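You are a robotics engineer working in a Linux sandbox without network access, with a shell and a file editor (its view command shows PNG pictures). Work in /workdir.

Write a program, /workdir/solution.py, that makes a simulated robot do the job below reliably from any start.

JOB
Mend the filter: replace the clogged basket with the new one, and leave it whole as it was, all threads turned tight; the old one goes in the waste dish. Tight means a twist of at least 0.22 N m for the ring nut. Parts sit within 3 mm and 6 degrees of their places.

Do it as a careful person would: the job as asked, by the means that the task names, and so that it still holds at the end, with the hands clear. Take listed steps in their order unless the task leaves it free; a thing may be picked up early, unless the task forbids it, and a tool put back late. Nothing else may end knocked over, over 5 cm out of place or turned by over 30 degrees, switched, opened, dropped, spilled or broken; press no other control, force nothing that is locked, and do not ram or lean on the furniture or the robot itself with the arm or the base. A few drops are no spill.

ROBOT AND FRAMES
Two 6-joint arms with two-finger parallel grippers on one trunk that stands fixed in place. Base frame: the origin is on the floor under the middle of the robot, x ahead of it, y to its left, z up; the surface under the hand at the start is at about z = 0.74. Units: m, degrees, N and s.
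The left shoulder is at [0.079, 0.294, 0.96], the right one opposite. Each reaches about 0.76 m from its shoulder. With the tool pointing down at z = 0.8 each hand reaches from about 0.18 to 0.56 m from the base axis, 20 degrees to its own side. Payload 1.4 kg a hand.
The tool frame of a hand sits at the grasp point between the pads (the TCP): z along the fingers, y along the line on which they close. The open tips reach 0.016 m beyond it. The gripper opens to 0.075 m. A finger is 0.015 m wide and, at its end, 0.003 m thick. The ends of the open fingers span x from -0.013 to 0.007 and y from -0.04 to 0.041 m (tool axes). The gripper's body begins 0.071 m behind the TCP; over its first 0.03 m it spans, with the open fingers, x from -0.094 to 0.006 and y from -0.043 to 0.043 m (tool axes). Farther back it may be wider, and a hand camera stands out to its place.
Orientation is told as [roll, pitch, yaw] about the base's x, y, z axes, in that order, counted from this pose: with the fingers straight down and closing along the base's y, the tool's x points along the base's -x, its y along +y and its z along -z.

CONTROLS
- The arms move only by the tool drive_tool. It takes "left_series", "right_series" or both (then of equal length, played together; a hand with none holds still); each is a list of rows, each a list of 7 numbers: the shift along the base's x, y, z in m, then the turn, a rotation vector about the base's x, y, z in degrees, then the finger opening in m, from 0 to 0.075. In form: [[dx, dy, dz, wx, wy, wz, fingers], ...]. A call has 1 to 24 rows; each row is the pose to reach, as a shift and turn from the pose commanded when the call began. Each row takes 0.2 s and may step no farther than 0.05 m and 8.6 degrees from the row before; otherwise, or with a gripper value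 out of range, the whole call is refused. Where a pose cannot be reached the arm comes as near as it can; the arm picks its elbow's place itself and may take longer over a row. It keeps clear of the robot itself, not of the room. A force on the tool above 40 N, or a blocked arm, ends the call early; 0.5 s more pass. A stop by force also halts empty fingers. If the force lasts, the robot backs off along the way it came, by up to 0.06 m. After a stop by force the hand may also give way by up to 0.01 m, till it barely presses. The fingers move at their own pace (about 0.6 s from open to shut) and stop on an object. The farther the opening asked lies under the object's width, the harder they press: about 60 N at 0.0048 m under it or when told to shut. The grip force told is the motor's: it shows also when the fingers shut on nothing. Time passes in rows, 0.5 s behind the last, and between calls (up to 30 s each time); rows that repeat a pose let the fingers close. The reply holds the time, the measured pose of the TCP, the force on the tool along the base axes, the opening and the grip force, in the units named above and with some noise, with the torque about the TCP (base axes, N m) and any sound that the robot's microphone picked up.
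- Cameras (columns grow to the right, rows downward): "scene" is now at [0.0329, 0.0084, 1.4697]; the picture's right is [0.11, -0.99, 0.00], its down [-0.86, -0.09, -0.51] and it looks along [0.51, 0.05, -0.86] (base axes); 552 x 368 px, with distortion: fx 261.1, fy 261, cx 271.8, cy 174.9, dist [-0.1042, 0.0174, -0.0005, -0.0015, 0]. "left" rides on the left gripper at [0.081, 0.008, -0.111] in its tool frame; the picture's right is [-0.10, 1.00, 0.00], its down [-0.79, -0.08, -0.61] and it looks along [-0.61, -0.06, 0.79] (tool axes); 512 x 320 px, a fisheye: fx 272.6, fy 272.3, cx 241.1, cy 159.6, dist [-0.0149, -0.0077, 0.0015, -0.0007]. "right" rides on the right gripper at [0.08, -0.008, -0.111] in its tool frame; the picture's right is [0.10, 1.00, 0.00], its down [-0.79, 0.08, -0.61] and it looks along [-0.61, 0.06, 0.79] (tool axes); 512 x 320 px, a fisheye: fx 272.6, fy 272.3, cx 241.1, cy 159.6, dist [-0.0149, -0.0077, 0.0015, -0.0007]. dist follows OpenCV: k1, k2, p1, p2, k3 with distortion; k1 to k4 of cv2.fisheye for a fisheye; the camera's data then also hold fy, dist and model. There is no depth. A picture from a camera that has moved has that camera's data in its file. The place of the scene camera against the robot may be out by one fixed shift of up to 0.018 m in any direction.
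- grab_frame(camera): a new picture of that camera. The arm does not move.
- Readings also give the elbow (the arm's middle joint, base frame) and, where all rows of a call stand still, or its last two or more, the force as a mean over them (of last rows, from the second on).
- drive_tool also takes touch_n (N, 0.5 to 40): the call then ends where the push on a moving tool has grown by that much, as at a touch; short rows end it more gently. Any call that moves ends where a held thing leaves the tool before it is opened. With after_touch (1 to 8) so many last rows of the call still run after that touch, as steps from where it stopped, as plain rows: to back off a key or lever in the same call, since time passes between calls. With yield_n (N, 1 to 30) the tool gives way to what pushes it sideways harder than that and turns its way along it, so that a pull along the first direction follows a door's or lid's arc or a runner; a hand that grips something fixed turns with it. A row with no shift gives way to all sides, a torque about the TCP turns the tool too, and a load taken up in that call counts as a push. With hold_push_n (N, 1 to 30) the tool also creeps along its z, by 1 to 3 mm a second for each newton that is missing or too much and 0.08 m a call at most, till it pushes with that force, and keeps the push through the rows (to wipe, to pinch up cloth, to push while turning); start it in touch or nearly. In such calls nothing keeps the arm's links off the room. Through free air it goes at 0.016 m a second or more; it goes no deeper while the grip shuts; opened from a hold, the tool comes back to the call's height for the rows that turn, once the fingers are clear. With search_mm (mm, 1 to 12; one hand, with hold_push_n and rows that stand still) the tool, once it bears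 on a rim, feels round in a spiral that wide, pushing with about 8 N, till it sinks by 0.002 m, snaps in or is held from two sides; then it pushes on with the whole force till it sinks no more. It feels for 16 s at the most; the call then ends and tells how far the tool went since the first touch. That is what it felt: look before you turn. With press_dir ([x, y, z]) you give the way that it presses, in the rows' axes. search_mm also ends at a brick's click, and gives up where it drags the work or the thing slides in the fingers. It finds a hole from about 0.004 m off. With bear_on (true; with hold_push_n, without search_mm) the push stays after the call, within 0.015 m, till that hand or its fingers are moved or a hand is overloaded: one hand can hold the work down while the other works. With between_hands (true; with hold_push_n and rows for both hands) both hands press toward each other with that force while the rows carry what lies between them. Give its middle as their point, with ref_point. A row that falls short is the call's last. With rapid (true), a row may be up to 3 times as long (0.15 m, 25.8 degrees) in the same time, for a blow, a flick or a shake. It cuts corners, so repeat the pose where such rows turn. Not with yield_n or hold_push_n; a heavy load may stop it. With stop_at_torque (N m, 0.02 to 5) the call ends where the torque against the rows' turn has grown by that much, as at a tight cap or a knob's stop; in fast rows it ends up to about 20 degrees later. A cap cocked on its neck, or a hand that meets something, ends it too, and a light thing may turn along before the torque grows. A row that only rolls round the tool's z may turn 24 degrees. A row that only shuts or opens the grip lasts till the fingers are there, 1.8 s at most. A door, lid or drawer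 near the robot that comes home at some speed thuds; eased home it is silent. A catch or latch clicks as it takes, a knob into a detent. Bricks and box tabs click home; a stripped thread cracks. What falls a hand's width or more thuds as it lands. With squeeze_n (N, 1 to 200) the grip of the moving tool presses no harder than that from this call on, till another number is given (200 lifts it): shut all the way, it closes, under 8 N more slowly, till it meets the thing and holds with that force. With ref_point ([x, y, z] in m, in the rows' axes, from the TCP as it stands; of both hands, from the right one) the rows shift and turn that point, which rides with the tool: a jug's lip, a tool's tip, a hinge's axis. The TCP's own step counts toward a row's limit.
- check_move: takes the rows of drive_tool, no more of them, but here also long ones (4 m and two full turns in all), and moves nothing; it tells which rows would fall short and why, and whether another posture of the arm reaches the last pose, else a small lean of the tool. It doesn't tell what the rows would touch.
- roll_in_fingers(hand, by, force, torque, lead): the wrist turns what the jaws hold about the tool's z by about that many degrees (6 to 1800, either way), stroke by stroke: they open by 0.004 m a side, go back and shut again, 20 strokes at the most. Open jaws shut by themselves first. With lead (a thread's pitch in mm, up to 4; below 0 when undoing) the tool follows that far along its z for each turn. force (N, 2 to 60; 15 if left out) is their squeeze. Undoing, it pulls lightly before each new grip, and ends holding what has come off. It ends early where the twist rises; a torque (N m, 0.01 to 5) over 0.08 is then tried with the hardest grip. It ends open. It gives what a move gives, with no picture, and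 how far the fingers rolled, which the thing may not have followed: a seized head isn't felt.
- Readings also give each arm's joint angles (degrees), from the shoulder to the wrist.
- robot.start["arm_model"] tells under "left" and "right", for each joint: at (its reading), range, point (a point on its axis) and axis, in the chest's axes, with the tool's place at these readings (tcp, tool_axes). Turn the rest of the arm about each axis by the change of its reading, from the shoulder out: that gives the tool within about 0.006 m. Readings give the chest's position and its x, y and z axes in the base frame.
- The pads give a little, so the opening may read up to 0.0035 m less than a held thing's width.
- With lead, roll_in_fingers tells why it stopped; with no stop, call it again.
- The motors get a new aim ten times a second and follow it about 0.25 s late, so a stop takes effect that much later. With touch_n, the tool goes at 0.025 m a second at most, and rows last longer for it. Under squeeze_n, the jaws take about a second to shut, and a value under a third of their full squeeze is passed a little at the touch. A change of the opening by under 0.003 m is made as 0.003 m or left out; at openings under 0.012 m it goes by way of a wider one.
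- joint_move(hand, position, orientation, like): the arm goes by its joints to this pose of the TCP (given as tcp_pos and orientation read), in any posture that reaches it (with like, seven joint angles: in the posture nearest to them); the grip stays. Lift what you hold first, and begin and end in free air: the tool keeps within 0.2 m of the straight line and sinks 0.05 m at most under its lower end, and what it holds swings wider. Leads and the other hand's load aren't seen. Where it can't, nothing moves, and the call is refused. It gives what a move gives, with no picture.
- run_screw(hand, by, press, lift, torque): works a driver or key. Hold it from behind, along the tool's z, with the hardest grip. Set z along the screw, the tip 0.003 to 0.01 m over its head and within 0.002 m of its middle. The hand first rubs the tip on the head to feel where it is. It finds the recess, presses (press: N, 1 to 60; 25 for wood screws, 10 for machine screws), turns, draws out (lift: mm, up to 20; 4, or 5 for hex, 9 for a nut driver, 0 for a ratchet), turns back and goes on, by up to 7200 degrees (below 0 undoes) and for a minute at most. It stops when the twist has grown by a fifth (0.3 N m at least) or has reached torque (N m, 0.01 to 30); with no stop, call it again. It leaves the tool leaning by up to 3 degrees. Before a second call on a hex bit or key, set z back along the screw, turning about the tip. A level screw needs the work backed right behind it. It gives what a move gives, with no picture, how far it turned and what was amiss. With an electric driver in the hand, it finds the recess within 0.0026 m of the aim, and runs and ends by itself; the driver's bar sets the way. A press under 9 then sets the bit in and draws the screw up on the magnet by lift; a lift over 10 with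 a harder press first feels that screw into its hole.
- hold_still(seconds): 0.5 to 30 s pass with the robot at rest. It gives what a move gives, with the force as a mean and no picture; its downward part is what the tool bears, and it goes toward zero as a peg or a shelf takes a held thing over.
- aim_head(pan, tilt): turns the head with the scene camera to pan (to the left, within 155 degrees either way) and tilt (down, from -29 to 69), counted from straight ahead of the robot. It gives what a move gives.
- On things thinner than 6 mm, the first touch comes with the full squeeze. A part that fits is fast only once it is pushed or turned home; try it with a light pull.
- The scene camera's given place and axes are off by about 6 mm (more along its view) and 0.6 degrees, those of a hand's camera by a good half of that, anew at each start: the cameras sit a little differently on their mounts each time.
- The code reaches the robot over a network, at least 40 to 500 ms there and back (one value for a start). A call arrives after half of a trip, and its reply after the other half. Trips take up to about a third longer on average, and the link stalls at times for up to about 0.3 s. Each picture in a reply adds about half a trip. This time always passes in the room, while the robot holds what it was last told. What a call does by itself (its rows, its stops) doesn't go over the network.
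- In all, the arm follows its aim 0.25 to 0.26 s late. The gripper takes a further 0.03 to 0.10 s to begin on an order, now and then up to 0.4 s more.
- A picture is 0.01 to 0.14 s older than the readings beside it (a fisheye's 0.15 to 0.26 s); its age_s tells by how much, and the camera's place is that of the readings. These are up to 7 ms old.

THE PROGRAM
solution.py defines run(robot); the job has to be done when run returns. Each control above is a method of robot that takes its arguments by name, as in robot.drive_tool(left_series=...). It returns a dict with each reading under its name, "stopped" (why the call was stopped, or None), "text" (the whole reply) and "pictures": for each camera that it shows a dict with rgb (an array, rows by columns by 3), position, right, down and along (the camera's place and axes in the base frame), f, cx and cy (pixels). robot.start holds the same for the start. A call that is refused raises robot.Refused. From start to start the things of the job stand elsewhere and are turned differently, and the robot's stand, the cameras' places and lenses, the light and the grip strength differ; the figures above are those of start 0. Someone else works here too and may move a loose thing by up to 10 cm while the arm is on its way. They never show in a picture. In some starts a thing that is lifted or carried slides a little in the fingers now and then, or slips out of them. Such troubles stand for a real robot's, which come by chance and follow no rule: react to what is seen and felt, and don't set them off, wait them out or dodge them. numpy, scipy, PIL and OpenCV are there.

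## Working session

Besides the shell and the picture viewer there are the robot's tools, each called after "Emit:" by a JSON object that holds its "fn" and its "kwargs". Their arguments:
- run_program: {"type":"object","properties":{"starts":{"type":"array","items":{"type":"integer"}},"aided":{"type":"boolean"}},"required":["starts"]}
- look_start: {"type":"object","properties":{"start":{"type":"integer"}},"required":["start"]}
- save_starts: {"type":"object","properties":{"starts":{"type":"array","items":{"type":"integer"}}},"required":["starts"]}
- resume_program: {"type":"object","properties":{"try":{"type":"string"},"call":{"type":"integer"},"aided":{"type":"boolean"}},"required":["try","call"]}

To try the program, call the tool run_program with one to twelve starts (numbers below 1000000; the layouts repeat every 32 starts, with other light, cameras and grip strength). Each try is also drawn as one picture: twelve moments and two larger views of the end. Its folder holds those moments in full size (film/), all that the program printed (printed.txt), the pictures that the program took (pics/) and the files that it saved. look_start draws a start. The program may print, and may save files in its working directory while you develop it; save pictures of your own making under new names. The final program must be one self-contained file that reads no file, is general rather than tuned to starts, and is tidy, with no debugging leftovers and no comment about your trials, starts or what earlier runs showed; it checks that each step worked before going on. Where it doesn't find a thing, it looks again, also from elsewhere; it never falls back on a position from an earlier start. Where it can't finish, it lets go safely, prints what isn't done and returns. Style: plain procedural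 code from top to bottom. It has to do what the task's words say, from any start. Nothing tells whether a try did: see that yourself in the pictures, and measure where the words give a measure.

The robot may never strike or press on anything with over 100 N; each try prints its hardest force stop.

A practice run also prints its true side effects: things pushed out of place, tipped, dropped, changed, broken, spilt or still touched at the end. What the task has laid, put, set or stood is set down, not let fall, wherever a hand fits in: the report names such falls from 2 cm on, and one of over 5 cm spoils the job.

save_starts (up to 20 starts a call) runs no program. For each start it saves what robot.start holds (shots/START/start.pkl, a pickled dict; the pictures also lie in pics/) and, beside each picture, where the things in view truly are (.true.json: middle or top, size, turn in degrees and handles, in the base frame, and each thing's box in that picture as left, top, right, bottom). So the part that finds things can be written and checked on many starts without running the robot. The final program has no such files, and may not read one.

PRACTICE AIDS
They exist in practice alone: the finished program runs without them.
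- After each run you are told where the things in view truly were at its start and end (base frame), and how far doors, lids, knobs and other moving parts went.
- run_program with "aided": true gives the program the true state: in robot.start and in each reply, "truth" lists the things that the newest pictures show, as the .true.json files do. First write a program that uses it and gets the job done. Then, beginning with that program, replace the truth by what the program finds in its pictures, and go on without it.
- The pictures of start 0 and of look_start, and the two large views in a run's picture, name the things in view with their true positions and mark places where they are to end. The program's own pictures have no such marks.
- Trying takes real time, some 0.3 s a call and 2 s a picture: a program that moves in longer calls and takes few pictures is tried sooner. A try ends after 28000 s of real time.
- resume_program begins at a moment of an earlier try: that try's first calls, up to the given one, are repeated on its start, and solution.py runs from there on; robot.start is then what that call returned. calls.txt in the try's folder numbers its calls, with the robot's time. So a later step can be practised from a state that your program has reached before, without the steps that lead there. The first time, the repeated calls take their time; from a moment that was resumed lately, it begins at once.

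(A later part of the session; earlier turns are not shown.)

```bash
cd /workdir && ls && wc -l src/*.py dev.py && cat src/10_head.py src/15_shapes.py src/20_vision.py
```

```text
__pycache__
cal.py
core.py
dev.py
exp1.py
exp10.py
exp11.py
exp12.py
exp13.py
exp2.py
exp3.py
exp4.py
exp5.py
exp6.py
exp7.py
exp8.py
exp9.py
fit0.py
kin0.py
lib0.py
looks.py
mk
mkr
mont.py
pics
runs
shots
showfits.py
solution.py
src
start0
t1.py
t2.py
t3.py
t4.py
t5.py
t6.py
t7.py
t8.py
t9.py
tmp
top.py
unit0.py
vis0.py
   38 src/10_head.py
   55 src/15_shapes.py
  282 src/20_vision.py
  213 src/30_arm.py
  195 src/40_handling.py
   57 dev.py
  840 total
"""Replace the clogged basket of the suction filter."""
import cv2
import numpy as np
from scipy.ndimage import gaussian_filter1d, maximum_filter
from scipy.spatial.transform import Rotation

MM = 0.001
DEG = np.pi / 180
TABLE = 0.74
UP = np.array([0.0, 0.0, 1.0])
TOOL_DOWN = np.diag([-1.0, 1.0, -1.0])
JOINTS = [0, 1, 3, 4, 5, 6]
TIP = np.array([0.0015, 0.0, 0.016])    # middle of the fingertips, in the tool frame
WIDE = 0.075
TILT = 30 * DEG                         # forward lean of the working hand


class Failed(Exception):
    """A step did not work and cannot be put right."""


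def turn(vector):
    return Rotation.from_rotvec(vector).as_matrix()


def turn_of(matrix):
    return Rotation.from_matrix(matrix).as_rotvec()


def length(vector):
    return float(np.linalg.norm(vector))


def level(angle):
    """The horizontal unit vector with this heading."""
    return np.array([np.cos(angle), np.sin(angle), 0.0])


# ---------------------------------------------------------------- shapes

def lathe(profile, at=(0, 0, 0), axes=np.eye(3)):
    """A turned piece. Rows: radius and height in mm, from the foot round the outside to the top, and
    the kind of edge there (1 a visible crease, 0 an outline only, -1 hidden)."""
    rows = np.array(profile, float)
    return dict(r=rows[:, 0] * MM, z=rows[:, 1] * MM, kind=rows[:, 2], at=np.array(at) * MM, axes=axes, core=None)


def slab(size, corner, profile):
    """A block with round corners. Rows as for a lathe, but with the inset from the side for the radius."""
    piece = lathe([(corner - inset, z, kind) for inset, z, kind in profile])
    return dict(piece, core=(np.array(size) / 2 - corner) * MM)


def raised(shape, height):
    return [dict(piece, at=piece['at'] + height * UP) for piece in shape]


PIPE = [(0, -75.8, -1), (7.1, -75.8, 0), (9, -55, -1), (9, -26, -1)]
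UNIT = [slab((160, 110), 14.8, [(10, 2.1, -1), (3.1, 2.1, 0), (0.9, 3, 0), (0, 5.2, 0), (0, 25.7, 0), (0.8, 27.5, 0),
                                (2.6, 28.3, 0), (14, 28.3, -1)]),
        lathe(PIPE, (0, 0, 44.2), turn([0, 90 * DEG, 0])),
        lathe(PIPE, (0, 0, 44.2), turn([0, -90 * DEG, 0])),
        lathe([(0, 32.4, -1), (26.65, 32.4, 1), (26.65, 73.5, -1), (26.2, 73.5, -1)]),
        lathe([(20.7, 73.5, -1), (26.2, 73.5, 1), (26.2, 79.9, 0), (20.7, 79.9, -1)]),
        lathe([(18.2, 79.9, -1), (20.7, 79.9, 1), (20.7, 85.4, 0), (18.2, 85.4, 0), (18.2, 36, -1), (0, 36, -1)])]
NUT = [lathe([(27, 0, -1), (31, 0, 0), (31, 21.8, 0), (30.5, 22.3, 0), (23.9, 22.3, 0), (23.9, 19, -1), (27, 19, -1),
              (27, 0, -1)])]
DOME = [lathe([(21, 0, -1), (26.15, 0, 1), (26.15, 3.6, 0), (22.8, 3.6, -1), (22.8, 49.1, 0), (21.9, 52.5, 0),
               (19.4, 54.9, 0), (16, 55.8, 0), (0, 55.8, -1)])]
CONE = [lathe([(6, 0, -1), (16.15, 0, 0), (16.15, 1.7, 0), (9.5, 7.1, -1), (9.5, 18.8, 0), (6, 18.8, 0), (6, 0, -1)])]
STRAINER = [lathe([(6, 0, -1), (17.05, 0, 0), (17.05, 3.7, 0), (8.75, 3.7, -1), (8.75, 43.4, 0), (5.9, 43.4, 0),
                   (5.9, 0, -1)])]
BASKET = [lathe([(0, 0, -1), (17.1, 0, 0), (17.1, 23.3, 0), (14.5, 23.3, 0), (14.5, 3, -1), (5.3, 3, -1), (5.3, 85.2, 0),
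                 (4.7, 87.5, 0), (3, 89.2, 0), (0.7, 89.8, 0), (0, 89.8, -1)])]
TRAY = [slab((108, 98), 14.2, [(10, 2.5, -1), (0, 2.5, 0), (0, 9.4, 0), (14, 9.4, -1)])]
DISH = [slab((119.5, 100), 17.2, [(15, 4.3, -1), (1.8, 4.3, 0), (0, 25, 0), (15, 25, -1)])]


def part(shape, seat, gates, grip, width, squeeze):
    """A loose part. In mm: the height of its foot over the table when mounted, the heights at which the foot first
    and last passes something on its way there, how far above the foot the fingertips go, and its width there."""
    return dict(shape=shape, seat=seat * MM, gates=np.array(gates) * MM, grip=grip * MM, width=width * MM,
                squeeze=squeeze, radius=shape[0]['r'].max(), height=shape[0]['z'].max())


PARTS = {'ring nut': part(NUT, 71, (136, 84), 4, 61.2, 20),
         'dome': part(DOME, 80.3, (126, 85.4), 17, 46, 15),
         'splash cone': part(CONE, 103.7, (126, 126), 9.5, 18.7, 12),
         'strainer': part(STRAINER, 60, (126, 85.4), 29, 17.3, 12),
         'clogged basket': part(BASKET, 36, (85.4, 85.4), 65, 10.4, 15),
         'new basket': part(BASKET, 36, (85.4, 85.4), 65, 10.4, 15)}


# ---------------------------------------------------------------- pictures

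def view_of(picture):
    """A picture with its lens, its camera's pose as read, and the maps that the edge finder uses."""
    axes = np.array([picture['right'], picture['down'], picture['along']], float).T
    root = np.sqrt(picture['rgb'].astype(np.float32) + 4)
    red, green, blue = cv2.split(root)
    shade = np.dstack([(red + green + blue) / 3, 1.1 * (blue - red), 2.2 * green - 1.1 * (red + blue)])
    soft = cv2.GaussianBlur(shade, (0, 0), 1.2)
    gx = cv2.Sobel(soft, cv2.CV_32F, 1, 0) / 8
    gy = cv2.Sobel(soft, cv2.CV_32F, 0, 1) / 8
    tensor = np.dstack([(gx * gx - gy * gy).sum(2), (2 * gx * gy).sum(2), (gx * gx + gy * gy).sum(2)])
    tensor = cv2.GaussianBlur(tensor, (0, 0), 0.8)
    return dict(p=np.array(picture['position'], float), R=turn(turn_of(axes)), rgb=picture['rgb'],
                f=np.array([picture['f'], picture['fy']]), c=np.array([picture['cx'], picture['cy']]),
                k=np.array(picture['dist'], float), fisheye=picture['model'] == 'fisheye', shade=shade,
                lines=tensor[..., :2] / (tensor[..., 2:] + 0.03), blocked=np.zeros(shade.shape[:2], np.uint8),
                solids=[])


def project(view, points):
    q = (points - view['p']) @ view['R']
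    k = view['k']
    if view['fisheye']:
        r = np.hypot(q[..., 0], q[..., 1]) + 1e-12
        a = np.minimum(np.arctan2(r, q[..., 2]), 1.6)
        s = a * a
        flat = q[..., :2] * (a * (1 + s * (k[0] + s * (k[1] + s * (k[2] + s * k[3])))) / r)[..., None]
    else:
        x, y = q[..., 0] / q[..., 2], q[..., 1] / q[..., 2]
        s = x * x + y * y
        d = 1 + s * (k[0] + s * (k[1] + s * k[4]))
        flat = np.stack([x * d + 2 * k[2] * x * y + k[3] * (s + 2 * x * x),
                         y * d + k[2] * (s + 2 * y * y) + 2 * k[3] * x * y], -1)
    return flat * view['f'] + view['c']


def pixel_index(view, uv):
    """Rows and columns of these image points, and which of them can be seen."""
    rows, cols = view['blocked'].shape
    u = np.clip(np.round(uv[..., 0]), 0, cols - 1).astype(int)
    v = np.clip(np.round(uv[..., 1]), 0, rows - 1).astype(int)
    return v, u, (u > 2) & (u < cols - 3) & (v > 2) & (v < rows - 3) & (view['blocked'][v, u] == 0)


def block_out(view, rings, margin=3):
    """The view without what the solid through these rings of points covers."""
    cover = np.zeros_like(view['blocked'])
    for a, b in zip(rings, rings[1:]):
        hull = cv2.convexHull(np.round(project(view, np.vstack([a, b]))).astype(np.int32))
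        cv2.fillConvexPoly(cover, hull, 1)
    disc = cv2.getStructuringElement(cv2.MORPH_ELLIPSE, (2 * margin + 1, 2 * margin + 1))
    return dict(view, blocked=view['blocked'] | cv2.dilate(cover, disc))


def block_gripper(view, p, R, opening):
    slices = [(16, -5.5, 2), (-15, -27, 7.6), (-27, -35, 12.7), (-50, -51, 22.5), (-63, -60, 26)]
    for side in (-1, 1):
        rings = [np.array([(x, side * (opening / 2 / MM + y), z) for x in (7.5, far) for y in (0, thick)])
                 for z, far, thick in slices]
        view = block_out(view, [p + ring * MM @ R.T for ring in rings])
    rings = [np.array([(x, y, z) for x in (8, -94) for z in (-62, -100)]) for y in (-65, -30, 0, 30, 65)]
    return block_out(view, [p + ring * MM @ R.T for ring in rings])


def placed(shape, p, R):
    """The pieces of a shape at this pose."""
    return [dict(piece, at=p + R @ piece['at'], axes=R @ piece['axes']) for piece in shape]


def rim_points(piece, radius, eye, spacing):
    """Points round a piece at one radius, with their outward directions."""
    if piece['core'] is None:
        count = int(max(12, 2 * np.pi * piece['r'].max() / spacing))
        angles = np.arctan2(eye[1], eye[0]) + (np.arange(count) + 0.5) * 2 * np.pi / count
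        out = np.c_[np.cos(angles), np.sin(angles), 0 * angles]
        return out * radius, out
    cores, outs = [], []
    for quarter in range(4):
        a, b = piece['core'][::-1] if quarter % 2 else piece['core']
        count = int(max(4, 2 * b / (1.5 * spacing)))
        angles = np.r_[np.zeros(count), 15, 45, 75] * DEG
        along = np.r_[((np.arange(count) + 0.5) / count * 2 - 1) * b, b, b, b]
        spin = turn(quarter * 90 * DEG * UP)
        cores.append(np.c_[a + 0 * along, along, 0 * along] @ spin.T)
        outs.append(np.c_[np.cos(angles), np.sin(angles), 0 * angles] @ spin.T)
    return np.vstack(cores) + np.vstack(outs) * radius, np.vstack(outs)


def piece_edges(piece, eye, spacing):
    """Edge points of one piece as seen from the eye: places, tangents, outward directions, and which show."""
    r, z = piece['r'], piece['z']
    dr, dz = np.diff(r), np.diff(z)
    size = np.hypot(dr, dz)
    nr, nz = dz / size, -dr / size
    found = []
    for i in np.flatnonzero(piece['kind'] >= 0):
        points, out = rim_points(piece, r[i], eye, spacing)
        points = points + z[i] * UP
        before, after = out * nr[i - 1] + nz[i - 1] * UP, out * nr[i] + nz[i] * UP
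        a, b = ((eye - points) * before).sum(1) > 0, ((eye - points) * after).sum(1) > 0
        found.append((points, np.cross(UP, out), before + after, (a != b) | (a & b & (piece['kind'][i] > 0))))
    if piece['core'] is None:
        for i in np.flatnonzero(nr > 0.2):
            count = int(size[i] / spacing)
            share = (np.arange(count)[:, None] + 0.5) / max(count, 1)
            grazing = (r[i] + nz[i] / nr[i] * (z[i] - eye[2])) / np.hypot(eye[0], eye[1])
            for side in (-1, 1):
                out = level(np.arctan2(eye[1], eye[0]) + side * np.arccos(np.clip(grazing, -1, 1)))
                slope = out * dr[i] + dz[i] * UP
                found.append((out * r[i] + z[i] * UP + share * slope, np.tile(slope / size[i], (count, 1)),
                              np.tile(out * nr[i] + nz[i] * UP, (count, 1)), np.full(count, abs(grazing) < 1)))
    return [np.concatenate(column) for column in zip(*found)]


def hidden_by(piece, eye, points):
    """Which of the points a turned piece hides from the eye."""
    way = eye - points
    way /= np.linalg.norm(way, axis=1)[:, None]
    (x, y, z), (dx, dy, dz) = points.T[:, :, None], way.T[:, :, None]
    r0, z0 = piece['r'][:-1], piece['z'][:-1]
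    rise = np.diff(piece['z']) + 1e-6
    slope = np.diff(piece['r']) / rise
    radius = r0 + slope * (z - z0)
    a = dx * dx + dy * dy - (slope * dz) ** 2 + 1e-12
    b = x * dx + y * dy - radius * slope * dz
    square = b * b - a * (x * x + y * y - radius ** 2)
    hidden = np.zeros(len(points), bool)
    for sign in (-1, 1):
        t = (-b + sign * np.sqrt(np.maximum(square, 0))) / a
        share = (z + t * dz - z0) / rise
        hidden |= ((square > 0) & (t > 1.5 * MM) & (share > 0) & (share < 1)).any(1)
    return hidden


def outline(view, shape, p, R):
    """The visible edge points of a shape at this pose, with their tangents and outward directions."""
    eye = (view['p'] - p) @ R
    spacing = 3 * length(eye - shape[-1]['at']) / view['f'][0]
    found = []
    for piece in shape:
        axes, at = piece['axes'], piece['at']
        points, tangents, outs, shown = piece_edges(piece, (eye - at) @ axes, spacing)
        found.append((points[shown] @ axes.T + at, tangents[shown] @ axes.T, outs[shown] @ axes.T))
    points, tangents, outs = [np.concatenate(column) for column in zip(*found)]
    points = p + points @ R.T
    shown = np.ones(len(points), bool)
    for piece in placed(shape, p, R) + view['solids']:
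        if piece['core'] is None:
            axes, at = piece['axes'], piece['at']
            shown &= ~hidden_by(piece, (view['p'] - at) @ axes, (points - at) @ axes)
    return points[shown], tangents[shown] @ R.T, outs[shown] @ R.T


def image_edges(view, points, tangents, outs):
    """Edge points in the picture, with their outward normals."""
    uv = project(view, points)
    along = project(view, points + 1e-4 * tangents) - uv
    normal = np.stack([along[..., 1], -along[..., 0]], -1) / (np.linalg.norm(along, axis=-1)[..., None] + 1e-12)
    outward = ((project(view, points + 1e-4 * outs) - uv) * normal).sum(-1)
    return uv, normal * np.where(outward < 0, -1, 1)[..., None]


def nearest_edges(view, uv, normal, reach):
    """For each point, how far along its normal the likeliest edge of the picture lies, and how clear it is."""
    steps = np.arange(-reach - 2.5, reach + 2.6, 0.5)
    across = normal[:, ::-1] * [-1, 1]
    strip = 0
    for side in (-1, 0, 1):
        at = (uv[:, None] + steps[:, None] * normal[:, None] + side * across[:, None]).astype(np.float32)
        strip = strip + cv2.remap(view['shade'], at[..., 0], at[..., 1], cv2.INTER_CUBIC,
                                  borderMode=cv2.BORDER_REPLICATE) / 3
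    slope = 2 * np.linalg.norm(gaussian_filter1d(strip, 1.6, axis=1, order=1), axis=2)
    middle = slope[:, 1:-1]
    peak = (middle >= slope[:, :-2]) & (middle > slope[:, 2:]) & (np.abs(steps[1:-1]) <= reach)
    merit = peak * np.sqrt(middle) * np.exp(-0.5 * (steps[1:-1] / (0.8 * reach)) ** 2)
    i, j = np.arange(len(uv)), merit.argmax(1) + 1
    a, b, c = slope[i, j - 1], slope[i, j], slope[i, j + 1]
    offset = steps[j] + 0.5 * np.clip(0.5 * (a - c) / (a - 2 * b + c - 1e-9), -1, 1)
    return offset, np.clip(b / 0.35, 0, 1) ** 2 * peak.any(1)


def line_score(view, uv, normal):
    """How well the picture has lines of the right direction at these points, summed over the last axis."""
    v, u, seen = pixel_index(view, uv)
    nx, ny = normal[..., 0], normal[..., 1]
    lines = view['lines'][v, u]
    return (seen * (lines[..., 0] * (nx * nx - ny * ny) + lines[..., 1] * 2 * nx * ny - 0.15)).sum(-1)


def image_motion(view, points, pivot):
    """How the points move in the picture with a shift of the body and with a turn about the pivot."""
    uv = project(view, points)
    moves = [np.tile(axis, (len(points), 1)) for axis in np.eye(3)]
    moves += [np.cross(axis, points - pivot) for axis in np.eye(3)]
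    return np.stack([(project(view, points + 1e-5 * move) - uv) / 1e-5 for move in moves], -1)


def first_guesses(view, edges, p, R, spread, count):
    """The best places for a body within three standard deviations, by a search in the picture."""
    points, tangents, outs = edges(p, R)
    uv, normal = image_edges(view, points, tangents, outs)
    if pixel_index(view, uv)[2].sum() < 8:
        return []
    motion = image_motion(view, points, p) @ spread
    _, sizes, ways = np.linalg.svd(motion.reshape(-1, spread.shape[1]) / np.sqrt(len(uv)), full_matrices=False)

    def scan(start, pair, limit):
        spans = [np.arange(-int(n), int(n) + 1) * 1.5 / sizes[k] for k in pair
                 for n in [min(3 * sizes[k], limit) / 1.5]]
        grid = start + np.stack(np.meshgrid(*spans, indexing='ij'), -1) @ ways[pair]
        shifted = uv + np.tensordot(grid, motion, (-1, -1))
        score = line_score(view, shifted, normal) - 0.7 * (grid ** 2).sum(-1)
        peaks = score == maximum_filter(score, 3)
        return grid[peaks][np.argsort(-score[peaks])]

    guesses = list(scan(np.zeros(spread.shape[1]), [0, 1], 70)[:count])
    for pair in ([2, 3], [0, 1]):
        pair = [k for k in pair if k < len(sizes) and sizes[k] > 0.5]
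        if pair:
            guesses = [scan(guess, pair, 8)[0] for guess in guesses]
    return guesses


def refine(view, edges, p, R, spread, z):
    """Pull a body's edges onto those of the picture, starting from z standard deviations off its expected pose."""
    for reach in (4, 3, 2, 2, 2):
        twist = spread @ z
        at = p + twist[:3]
        points, tangents, outs = edges(at, turn(twist[3:]) @ R)
        uv, normal = image_edges(view, points, tangents, outs)
        seen = pixel_index(view, uv)[2]
        if seen.sum() < 8:
            return None
        points, uv, normal = points[seen], uv[seen], normal[seen]
        offset, clear = nearest_edges(view, uv, normal, reach)
        slope = np.einsum('ni,nij->nj', normal, image_motion(view, points, at)) @ spread
        step = np.zeros(len(z))
        for _ in range(5):
            weight = 1.5 * clear / (1 + ((offset - slope @ step) / (0.3 * reach)) ** 2)
            known = slope.T @ (slope * weight[:, None]) + np.eye(len(z))
            step = np.linalg.solve(known, slope.T @ (weight * offset) - z)
        z = z + step
    hits = np.sqrt(clear) * np.exp(-0.5 * ((offset - slope @ step) / 0.8) ** 2)
    twist = spread @ z
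    return dict(p=p + twist[:3], R=turn(twist[3:]) @ R, z=z, left=np.linalg.inv(known), match=hits.mean(),
                count=len(hits), score=(hits - 0.25).sum() - 0.5 * z @ z)


def fit_edges(view, edges, p, R, spread, tries=3):
    """The best pose of a body near p, R. The columns of spread are its possible errors (shift and turn),
    one standard deviation each; edges(p, R) gives its edge points. None if it is out of sight."""
    guesses = first_guesses(view, edges, p, R, spread, tries)
    fits = [refine(view, edges, p, R, spread, z) for z in guesses]
    return max((fit for fit in fits if fit), key=lambda fit: fit['score'], default=None)


def fit_shape(view, shape, p, R, spread, tries=3):
    return fit_edges(view, lambda at, axes: outline(view, shape, at, axes), p, R, spread, tries)


def doubt(x=0.0, y=0.0, z=0.0, tilt=0.0, spin=0.0):
    """Possible errors of a pose, given in mm and degrees."""
    sizes = np.array([x * MM, y * MM, z * MM, tilt * DEG, tilt * DEG, spin * DEG])
    return np.diag(sizes)[:, sizes > 0]


def finger_edges(p, R):
    """The outline of the open fingers as the hand's own camera sees it."""
    rows = []
    for side in (-1, 1):
        for z in np.arange(10, -51, -3.0):
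            thick = np.interp([-z, 1 - z], [-15, 15, 27, 60], [2.0, 7.5, 12.7, 26.5])
            rows.append([7.3, side * (37.5 + thick[0]), z, 0, side * (thick[1] - thick[0]), -1, 0, side, 0])
        for z in np.arange(12, -21, -2.0):
            rows.append([0.69 * z - 17.3, side * 38.0, z, 0.69, 0, 1, 0, -side, 0])
        for y in (38.5, 38.8, 39.2, 39.5):
            rows.append([5.6, side * y, 16.5, 0, 1, 0, 1, 0, 1])
    rows = np.array(rows)
    return p + rows[:, :3] * MM @ R.T, rows[:, 3:6] @ R.T, rows[:, 6:] @ R.T
```

```bash
cd /workdir && cat src/30_arm.py src/40_handling.py
```

```text
# ---------------------------------------------------------------- arms

def arm_pose(hand, q):
    """The tool's pose at these joint angles, and how it moves with each joint."""
    model = hand['model']
    R, t, axes, points = np.eye(3), np.zeros(3), [], []
    for j, angle in zip(JOINTS, q):
        axis, point = np.array(model['axis'][j]) / length(model['axis'][j]), np.array(model['point'][j])
        axes.append(R @ axis)
        points.append(R @ point + t)
        spin = turn(axis * (angle - model['at'][j] * DEG))
        t = t + R @ (point - spin @ point)
        R = R @ spin
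    p = R @ model['tcp'] + t
    motion = np.vstack([np.cross(axes, p - np.array(points)).T, np.array(axes).T])
    return p + hand['chest'], R @ turn(turn_of(np.array(model['tool_axes']).T)), motion


def arm_angles(hand, p, R, q):
    """Joint angles near q for a tool pose, or None where it is out of comfortable reach."""
    low, high = np.array([hand['model']['range'][j] for j in JOINTS]).T * DEG
    low[2] = 22 * DEG
    scale = np.array([1, 1, 1, 0.3, 0.3, 0.3])
    for _ in range(40):
        at, axes, motion = arm_pose(hand, q)
        miss = np.r_[p - at, turn_of(R @ axes.T)] * scale
        if length(miss) < 1e-5:
            return q
        motion = motion * scale[:, None]
        step = np.linalg.solve(motion.T @ motion + 2e-5 * np.eye(6), motion.T @ miss)
        q = np.clip(q + step * min(1, 0.4 / np.abs(step).max()), low + 2 * DEG, high - 2 * DEG)
    return None


def take_readings(hand, reply):
    side = hand['side']
    hand['q'] = np.array(reply[side + '_joint angles'])[JOINTS] * DEG
    hand['p'] = np.array(reply[side + '_tcp_pos'], float)
    hand['R'] = Rotation.from_euler('xyz', reply[side + '_orientation'], degrees=True).as_matrix() @ TOOL_DOWN
    hand['width'] = reply[side + '_width']
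    hand['force'] = np.array(reply[side + '_wrist_force'], float)
    hand['torque'] = np.array(reply[side + '_torque'], float)


def lose_aim(hand):
    """Take the reading for the commanded pose, as after a call that ended early."""
    hand['aim'] = (hand['p'], hand['R'])
    hand['lag'] = (np.zeros(3), np.eye(3))


def new_hand(robot, side):
    """All that is known of one arm. Its 'error' holds six joint offsets, a shift of the whole arm, and the
    filter unit's x, y and heading as this hand sees them; 'cov' is their covariance."""
    hand = dict(robot=robot, side=side, model=robot.start['arm_model'][side], opening=WIDE, error=np.zeros(12),
                chest=np.array(robot.start['chest position'], float), held=None, mounted={}, places={})
    take_readings(hand, robot.start)
    hand['shoulder'] = np.array(hand['model']['point'][0]) + hand['chest']
    lose_aim(hand)
    hand['q_seen'] = hand['q']
    spread = np.diag(np.r_[np.array([0.8, 0.8, 0.8, 3, 3, 3]) * DEG, np.full(3, 6 * MM), np.zeros(3)])
    spread[6:9, :6] = -arm_pose(hand, hand['q'])[2][:3] @ spread[:6, :6]
    hand['cov'] = spread @ spread.T
    return hand


def true_pose(hand):
    """Where the tool really is, by its readings and the errors learnt from pictures."""
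    p0, R0, _ = arm_pose(hand, hand['q'])
    p1, R1, _ = arm_pose(hand, hand['q'] + hand['error'][:6])
    return hand['p'] + p1 - p0 + hand['error'][6:9], R1 @ R0.T @ hand['R']


def tip_of(hand):
    p, R = true_pose(hand)
    return p + R @ TIP


def reading_for(hand, p, R):
    """The pose that will be read when the tool really is at p, R; None if that is out of reach."""
    offsets = hand['error'][:6]
    q = arm_angles(hand, p - hand['error'][6:9], R, hand['q'] + offsets)
    if q is None:
        return None
    at, axes, _ = arm_pose(hand, q - offsets)
    return None if arm_angles(hand, at, axes, q) is None else (at, axes)


def posed(tip, heading, tilt=TILT):
    """The tool pose with the fingertips at this point, leaning forward along a heading."""
    R = turn(heading * UP) @ turn([0, -tilt, 0]) @ TOOL_DOWN
    return tip - R @ TIP, R


def heading_to(hand, point):
    return np.arctan2(point[1] - hand['shoulder'][1], point[0] - hand['shoulder'][0])


def send(hand, aims, opening=None, **options):
    """Drive through these commanded poses; gives the reason if the arm was stopped early."""
    if opening is not None:
        hand['opening'] = float(np.clip(opening, 0, WIDE))
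    for first in range(0, len(aims), 24):
        part = aims[first:first + 24]
        p0, R0 = hand['aim']
        rows = [np.r_[p - p0, turn_of(R @ R0.T) / DEG, hand['opening']].tolist() for p, R in part]
        reply = hand['robot'].drive_tool(**{hand['side'] + '_series': rows}, **options)
        take_readings(hand, reply)
        hand['aim'] = part[-1]
        if reply['stopped'] or 'out of reach' in reply['text']:
            lose_aim(hand)
            return reply['stopped'] or 'out of reach'
    return None


def glide(hand, start, end, step, sweep=6 * DEG):
    """Poses in even steps from one pose to another, the fingertips keeping their distance from the shoulder."""
    (p0, R0), (p1, R1) = start, end
    tips = p0 + R0 @ TIP, p1 + R1 @ TIP
    swing = heading_to(hand, tips[1]) - heading_to(hand, tips[0])
    a, b = tips[0] - hand['shoulder'], turn(-swing * UP) @ (tips[1] - hand['shoulder'])
    spin = turn_of(turn(-swing * UP) @ R1 @ R0.T)
    count = int(max(1.1 * length(tips[1] - tips[0]) / step, (abs(swing) + length(spin)) / sweep)) + 1
    poses = []
    for share in np.arange(1, count + 1) / count:
        R = turn(share * swing * UP) @ turn(share * spin) @ R0
        poses.append((hand['shoulder'] + turn(share * swing * UP) @ (a + share * (b - a)) - R @ TIP, R))
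    return poses


def aim_for(hand, pose):
    """The pose to command so that the tool comes to this true pose."""
    reading = reading_for(hand, *pose)
    if reading is None:
        raise Failed('the %s hand cannot reach %s' % (hand['side'], np.round(pose[0], 3)))
    return reading[0] + hand['lag'][0], hand['lag'][1] @ reading[1]


def go(hand, pose, opening=None, step=0.025, rest=1, **options):
    """Move to a true pose of the tool."""
    aim = aim_for(hand, pose)
    return send(hand, glide(hand, hand['aim'], aim, step) + [aim] * rest, opening, **options)


def settle(hand, pose, sideways=0.5 * MM, upright=1.0 * MM, point=TIP, tries=10):
    """Work the joints' friction off with small steps until a point of the tool is where the pose has it."""
    for _ in range(tries):
        p, R = true_pose(hand)
        miss = pose[0] + pose[1] @ point - p - R @ point
        spin = turn_of(pose[1] @ R.T)
        if length(miss[:2]) < sideways and abs(miss[2]) < upright:
            break
        aim_p, aim_R = hand['aim']
        new_R = turn(0.3 * spin) @ aim_R
        send(hand, [(aim_p + aim_R @ point + 0.7 * miss - new_R @ point, new_R)])
    hand['lag'] = (hand['aim'][0] - hand['p'], hand['aim'][1] @ hand['R'].T)


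def set_jaws(hand, opening, **options):
    send(hand, [hand['aim']] * 3, opening, **options)


def find_mount(hand):
    """Where the hand's camera sits on the tool, from the fingers in its picture."""
    view = view_of(hand['robot'].grab_frame(camera=hand['side'])['pictures'][hand['side']])
    fit = fit_edges(view, finger_edges, hand['p'], hand['R'], doubt(3.5, 3.5, 3.5, 0.2, 0.2), 5)
    if fit is None or fit['match'] < 0.7:
        return False
    hand['mount'] = ((view['p'] - fit['p']) @ fit['R'], fit['R'].T @ view['R'])
    return True


def place_view(hand, view):
    p, R = true_pose(hand)
    return dict(view, p=p + R @ hand['mount'][0], R=R @ hand['mount'][1])


def look(hand):
    """A new picture from the hand's camera, at its true pose and with the gripper blocked out."""
    view = place_view(hand, view_of(hand['robot'].grab_frame(camera=hand['side'])['pictures'][hand['side']]))
    return block_gripper(view, *true_pose(hand), hand['width'])


def unit_pose(hand):
    x, y, heading = hand['error'][9:]
    return np.array([x, y, TABLE]), turn(heading * UP)


def sight_unit(hand, view, shape, moved=0.0):
    """Learn the arm's errors and the unit's place from a picture of the unit; gives the fit, or None.
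    moved (mm) is how far the unit may have gone since it was last seen."""
    way = min(length(hand['q'] - hand['q_seen']) / (40 * DEG), 1.5) + 0.1
    drift = np.r_[np.array([0.05, 0.08, 0.08, 0.2, 0.2, 0.2]) * DEG, np.full(3, 0.6 * MM)] * np.sqrt(way)
    cov = hand['cov'] + np.diag(np.r_[drift, moved * MM, moved * MM, moved * 0.6 * DEG] ** 2 + 1e-14)
    root = np.linalg.cholesky(cov)
    p, R = unit_pose(hand)
    motion = arm_pose(hand, hand['q'] + hand['error'][:6])[2]
    effect = np.zeros((6, 12))
    effect[:3, :6] = -motion[:3] - np.cross(motion[3:].T, p - true_pose(hand)[0]).T
    effect[3:, :6] = -motion[3:]
    effect[:3, 6:9] = -np.eye(3)
    effect[[0, 1, 5], [9, 10, 11]] = 1
    fit = fit_shape(view, shape, p, R, effect @ root, 4)
    if fit is None or fit['match'] < 0.5 or fit['count'] < 50:
        return None
    hand['error'] = hand['error'] + root @ fit['z']
    fit = refine(place_view(hand, view), lambda at, axes: outline(place_view(hand, view), shape, at, axes),
                 *unit_pose(hand), effect @ root, np.zeros(12)) or fit
    hand['error'] = hand['error'] + root @ fit['z']
    hand['cov'] = root @ fit['left'] @ root.T
    hand['q_seen'] = hand['q']
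    return fit


# ---------------------------------------------------------------- handling parts

def held_pose(hand):
    """Where the foot of the held part is, and the part's axes."""
    p, R = true_pose(hand)
    return p + R @ hand['held']['p'], R @ hand['held']['R']


def solids_of(hand, unit=True, without=None):
    """The unit, the parts on it and the part in the hand, as things that hide others."""
    p, R = unit_pose(hand)
    solids = placed(UNIT, p, R) if unit else []
    for name, height in hand['mounted'].items():
        if name != without:
            solids += placed(PARTS[name]['shape'], p + height * UP, R)
    if hand['held'] and hand['held']['name'] != without:
        solids += placed(PARTS[hand['held']['name']]['shape'], *held_pose(hand))
    return solids


def sight_part(hand, view, name, p, R, spread):
    """The pose of a part near where it is expected, or None if the picture doesn't show it there."""
    view = dict(place_view(hand, view), solids=solids_of(hand, without=name))
    fit = fit_shape(view, PARTS[name]['shape'], p, R, spread, 4)
    return fit if fit and fit['match'] > 0.55 and fit['count'] >= 20 else None


def sight_held(hand, view):
    """Learn how the part sits in the fingers now. It can slide, and swing about the line on which they close."""
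    held = hand['held']
    foot, axes = held_pose(hand)
    tool = true_pose(hand)[1]
    across, ahead = tool[:, 1], np.cross(tool[:, 1], UP)
    lever = foot - tip_of(hand)
    fits = []
    for slide, swing in ((1.0, 0.7), (5.0, 5.0)):
        shifts = [np.r_[way * size * MM, 0, 0, 0] for way, size in ((UP, slide), (ahead, 0.5 + slide / 4), (across, 0.6))]
        turns = [np.r_[np.cross(way, lever), way] * size * DEG for way, size in ((across, swing), (ahead, 0.7))]
        fits.append(sight_part(hand, view, held['name'], foot, axes, np.array(shifts + turns).T))
    tight, loose = fits
    fit = tight if tight and (not loose or loose['score'] < tight['score'] + 5) else loose
    if fit:
        held.update(p=(fit['p'] - true_pose(hand)[0]) @ tool, R=tool.T @ fit['R'])
    return fit


def sight_all(hand, moved=0.3):
    """One picture for the held part and the unit."""
    view = look(hand)
    if hand['held']:
        sight_held(hand, view)
    return sight_unit(hand, dict(view, solids=solids_of(hand, unit=False)), UNIT, moved), view


def carrying(hand, foot):
    """The tool pose that holds the part upright with its foot at this point."""
    held = hand['held']
    R = posed(foot, heading_to(hand, foot), held['tilt'])[1]
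    lean = np.cross(R @ held['R'][:, 2], UP)
    R = turn(lean * np.clip(length(lean) / DEG - 1, 0, 1)) @ R
    return foot - R @ held['p'], R


def nudge(hand, shift):
    p, R = hand['aim']
    return send(hand, [(p + shift, R)])


def sag(hand):
    """How far the command lies below the tool."""
    return hand['p'][2] - hand['aim'][0][2]


def lower(hand, target, step, steer):
    """Lower the held part's foot in steps to the height of the target; gives False if something bears it earlier.
    The tool has to be on its way down already."""
    free = sag(hand)
    while held_pose(hand)[0][2] > target[2]:
        foot = held_pose(hand)[0]
        if nudge(hand, steer * (target - foot) * [1, 1, 0] - step * UP):
            return False
        trace(hand, target)
        if foot[2] - held_pose(hand)[0][2] > 0.7 * step:
            free = sag(hand)
        elif sag(hand) > free + 4 * MM:
            return False
    return True


def over(point, height):
    return np.array([point[0], point[1], TABLE + height])


def rise(hand, height):
    """Straight up, till the fingertips are at least this high over the table."""
    p, R = true_pose(hand)
    lack = TABLE + height - tip_of(hand)[2]
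    if lack > 3 * MM:
        go(hand, (p + lack * UP, R), step=0.012, rest=0)


def grip(hand, name, foot, tilt):
    """Close the fingers, which stand round the part, and note how it sits in them."""
    part = PARTS[name]
    p, R = true_pose(hand)
    set_jaws(hand, 0, squeeze_n=part['squeeze'])
    if abs(hand['width'] - part['width']) > 3 * MM:
        return False
    hand['held'] = dict(name=name, tilt=tilt, p=(foot - p) @ R, R=R.T)
    hand['held']['p'][1] = 0
    hand['mounted'].pop(name, None)
    return True


def release(hand):
    set_jaws(hand, WIDE)
    hand['held'] = None


def take_off(hand, name, tilt=TILT):
    """Grip the top part on the unit."""
    part = PARTS[name]
    rise(hand, 0.15)
    heading = heading_to(hand, unit_pose(hand)[0])
    go(hand, posed(over(unit_pose(hand)[0], 0.15), heading, tilt), WIDE, rest=0)
    go(hand, posed(over(unit_pose(hand)[0], part['seat'] + part['grip'] + 0.004), heading, tilt), step=0.012)
    sight_all(hand, 1.0)
    foot = over(unit_pose(hand)[0], part['seat'])
    settle(hand, posed(foot + part['grip'] * UP, heading, tilt), 0.8 * MM, 1.5 * MM)
    if not grip(hand, name, foot, tilt):
        raise Failed('could not grip the ' + name)


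def draw_out(hand):
    """Lift the held part straight off the unit."""
    part = PARTS[hand['held']['name']]
    p, R = true_pose(hand)
    lift = TABLE + part['gates'][0] + 0.018 - held_pose(hand)[0][2]
    go(hand, (p + lift * UP, R), step=0.004)
    sight_all(hand)


def set_down(hand, spot):
    """Stand the held part on a spot and let go."""
    name = hand['held']['name']
    go(hand, carrying(hand, over(spot, held_pose(hand)[0][2] - TABLE)), rest=0)
    go(hand, carrying(hand, spot + 0.025 * UP), step=0.015)
    sight_held(hand, look(hand))
    go(hand, carrying(hand, spot + 0.003 * UP), step=0.004)
    if lower(hand, spot - 0.012 * UP, 2 * MM, 0):
        raise Failed('nothing bears the ' + name)
    hand['places'][name] = held_pose(hand)[0]
    release(hand)


def fetch(hand, name):
    """Grip a part that stands on the table or the tray."""
    part = PARTS[name]
    foot = hand['places'][name]
    rise(hand, 0.15)
    heading = heading_to(hand, foot)
    go(hand, posed(over(foot - 0.025 * level(heading), 0.15), heading), WIDE, rest=0)
    go(hand, posed(foot - 0.025 * level(heading) + (part['height'] + 0.012) * UP, heading))
    fit = sight_part(hand, look(hand), name, foot, np.eye(3), doubt(8, 8, 3, 0.4))
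    if not fit:
        raise Failed('the %s is not where it was' % name)
    go(hand, posed(fit['p'] + (part['grip'] + 0.004) * UP, heading), step=0.01)
    fit = sight_part(hand, look(hand), name, fit['p'], np.eye(3), doubt(2, 2, 1.5, 0.4))
    settle(hand, posed(fit['p'] + part['grip'] * UP, heading), 0.8 * MM, 1.5 * MM)
    if not grip(hand, name, fit['p'], TILT):
        raise Failed('could not grip the ' + name)
    del hand['places'][name]


def put_on(hand):
    """Lower the held part into its place on the unit."""
    name = hand['held']['name']
    part = PARTS[name]
    first, last = part['gates']
    rise(hand, max(first, 0.1) + 0.02 + part['grip'])
    go(hand, carrying(hand, over(unit_pose(hand)[0], max(first, 0.1) + 0.02)))
    sight_all(hand, 1.0)
    for gate in sorted({first, last}, reverse=True):
        go(hand, carrying(hand, over(unit_pose(hand)[0], gate + 0.009)), step=0.004)
        sight_all(hand)
        tr(hand['robot'], name, 'suction filter unit')
        if not lower(hand, over(unit_pose(hand)[0], gate - 0.003), 1.5 * MM, 0.8):
            log('CAUGHT'); sight_all(hand); trace(hand, unit_pose(hand)[0])
            raise Failed('caught')
    lower(hand, over(unit_pose(hand)[0], part['seat'] + 0.005), 5 * MM, 0)
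    lower(hand, over(unit_pose(hand)[0], part['seat'] - 0.005), 2 * MM, 0)
    sight_all(hand); trace(hand, unit_pose(hand)[0])
    hand['mounted'][name] = part['seat']
```

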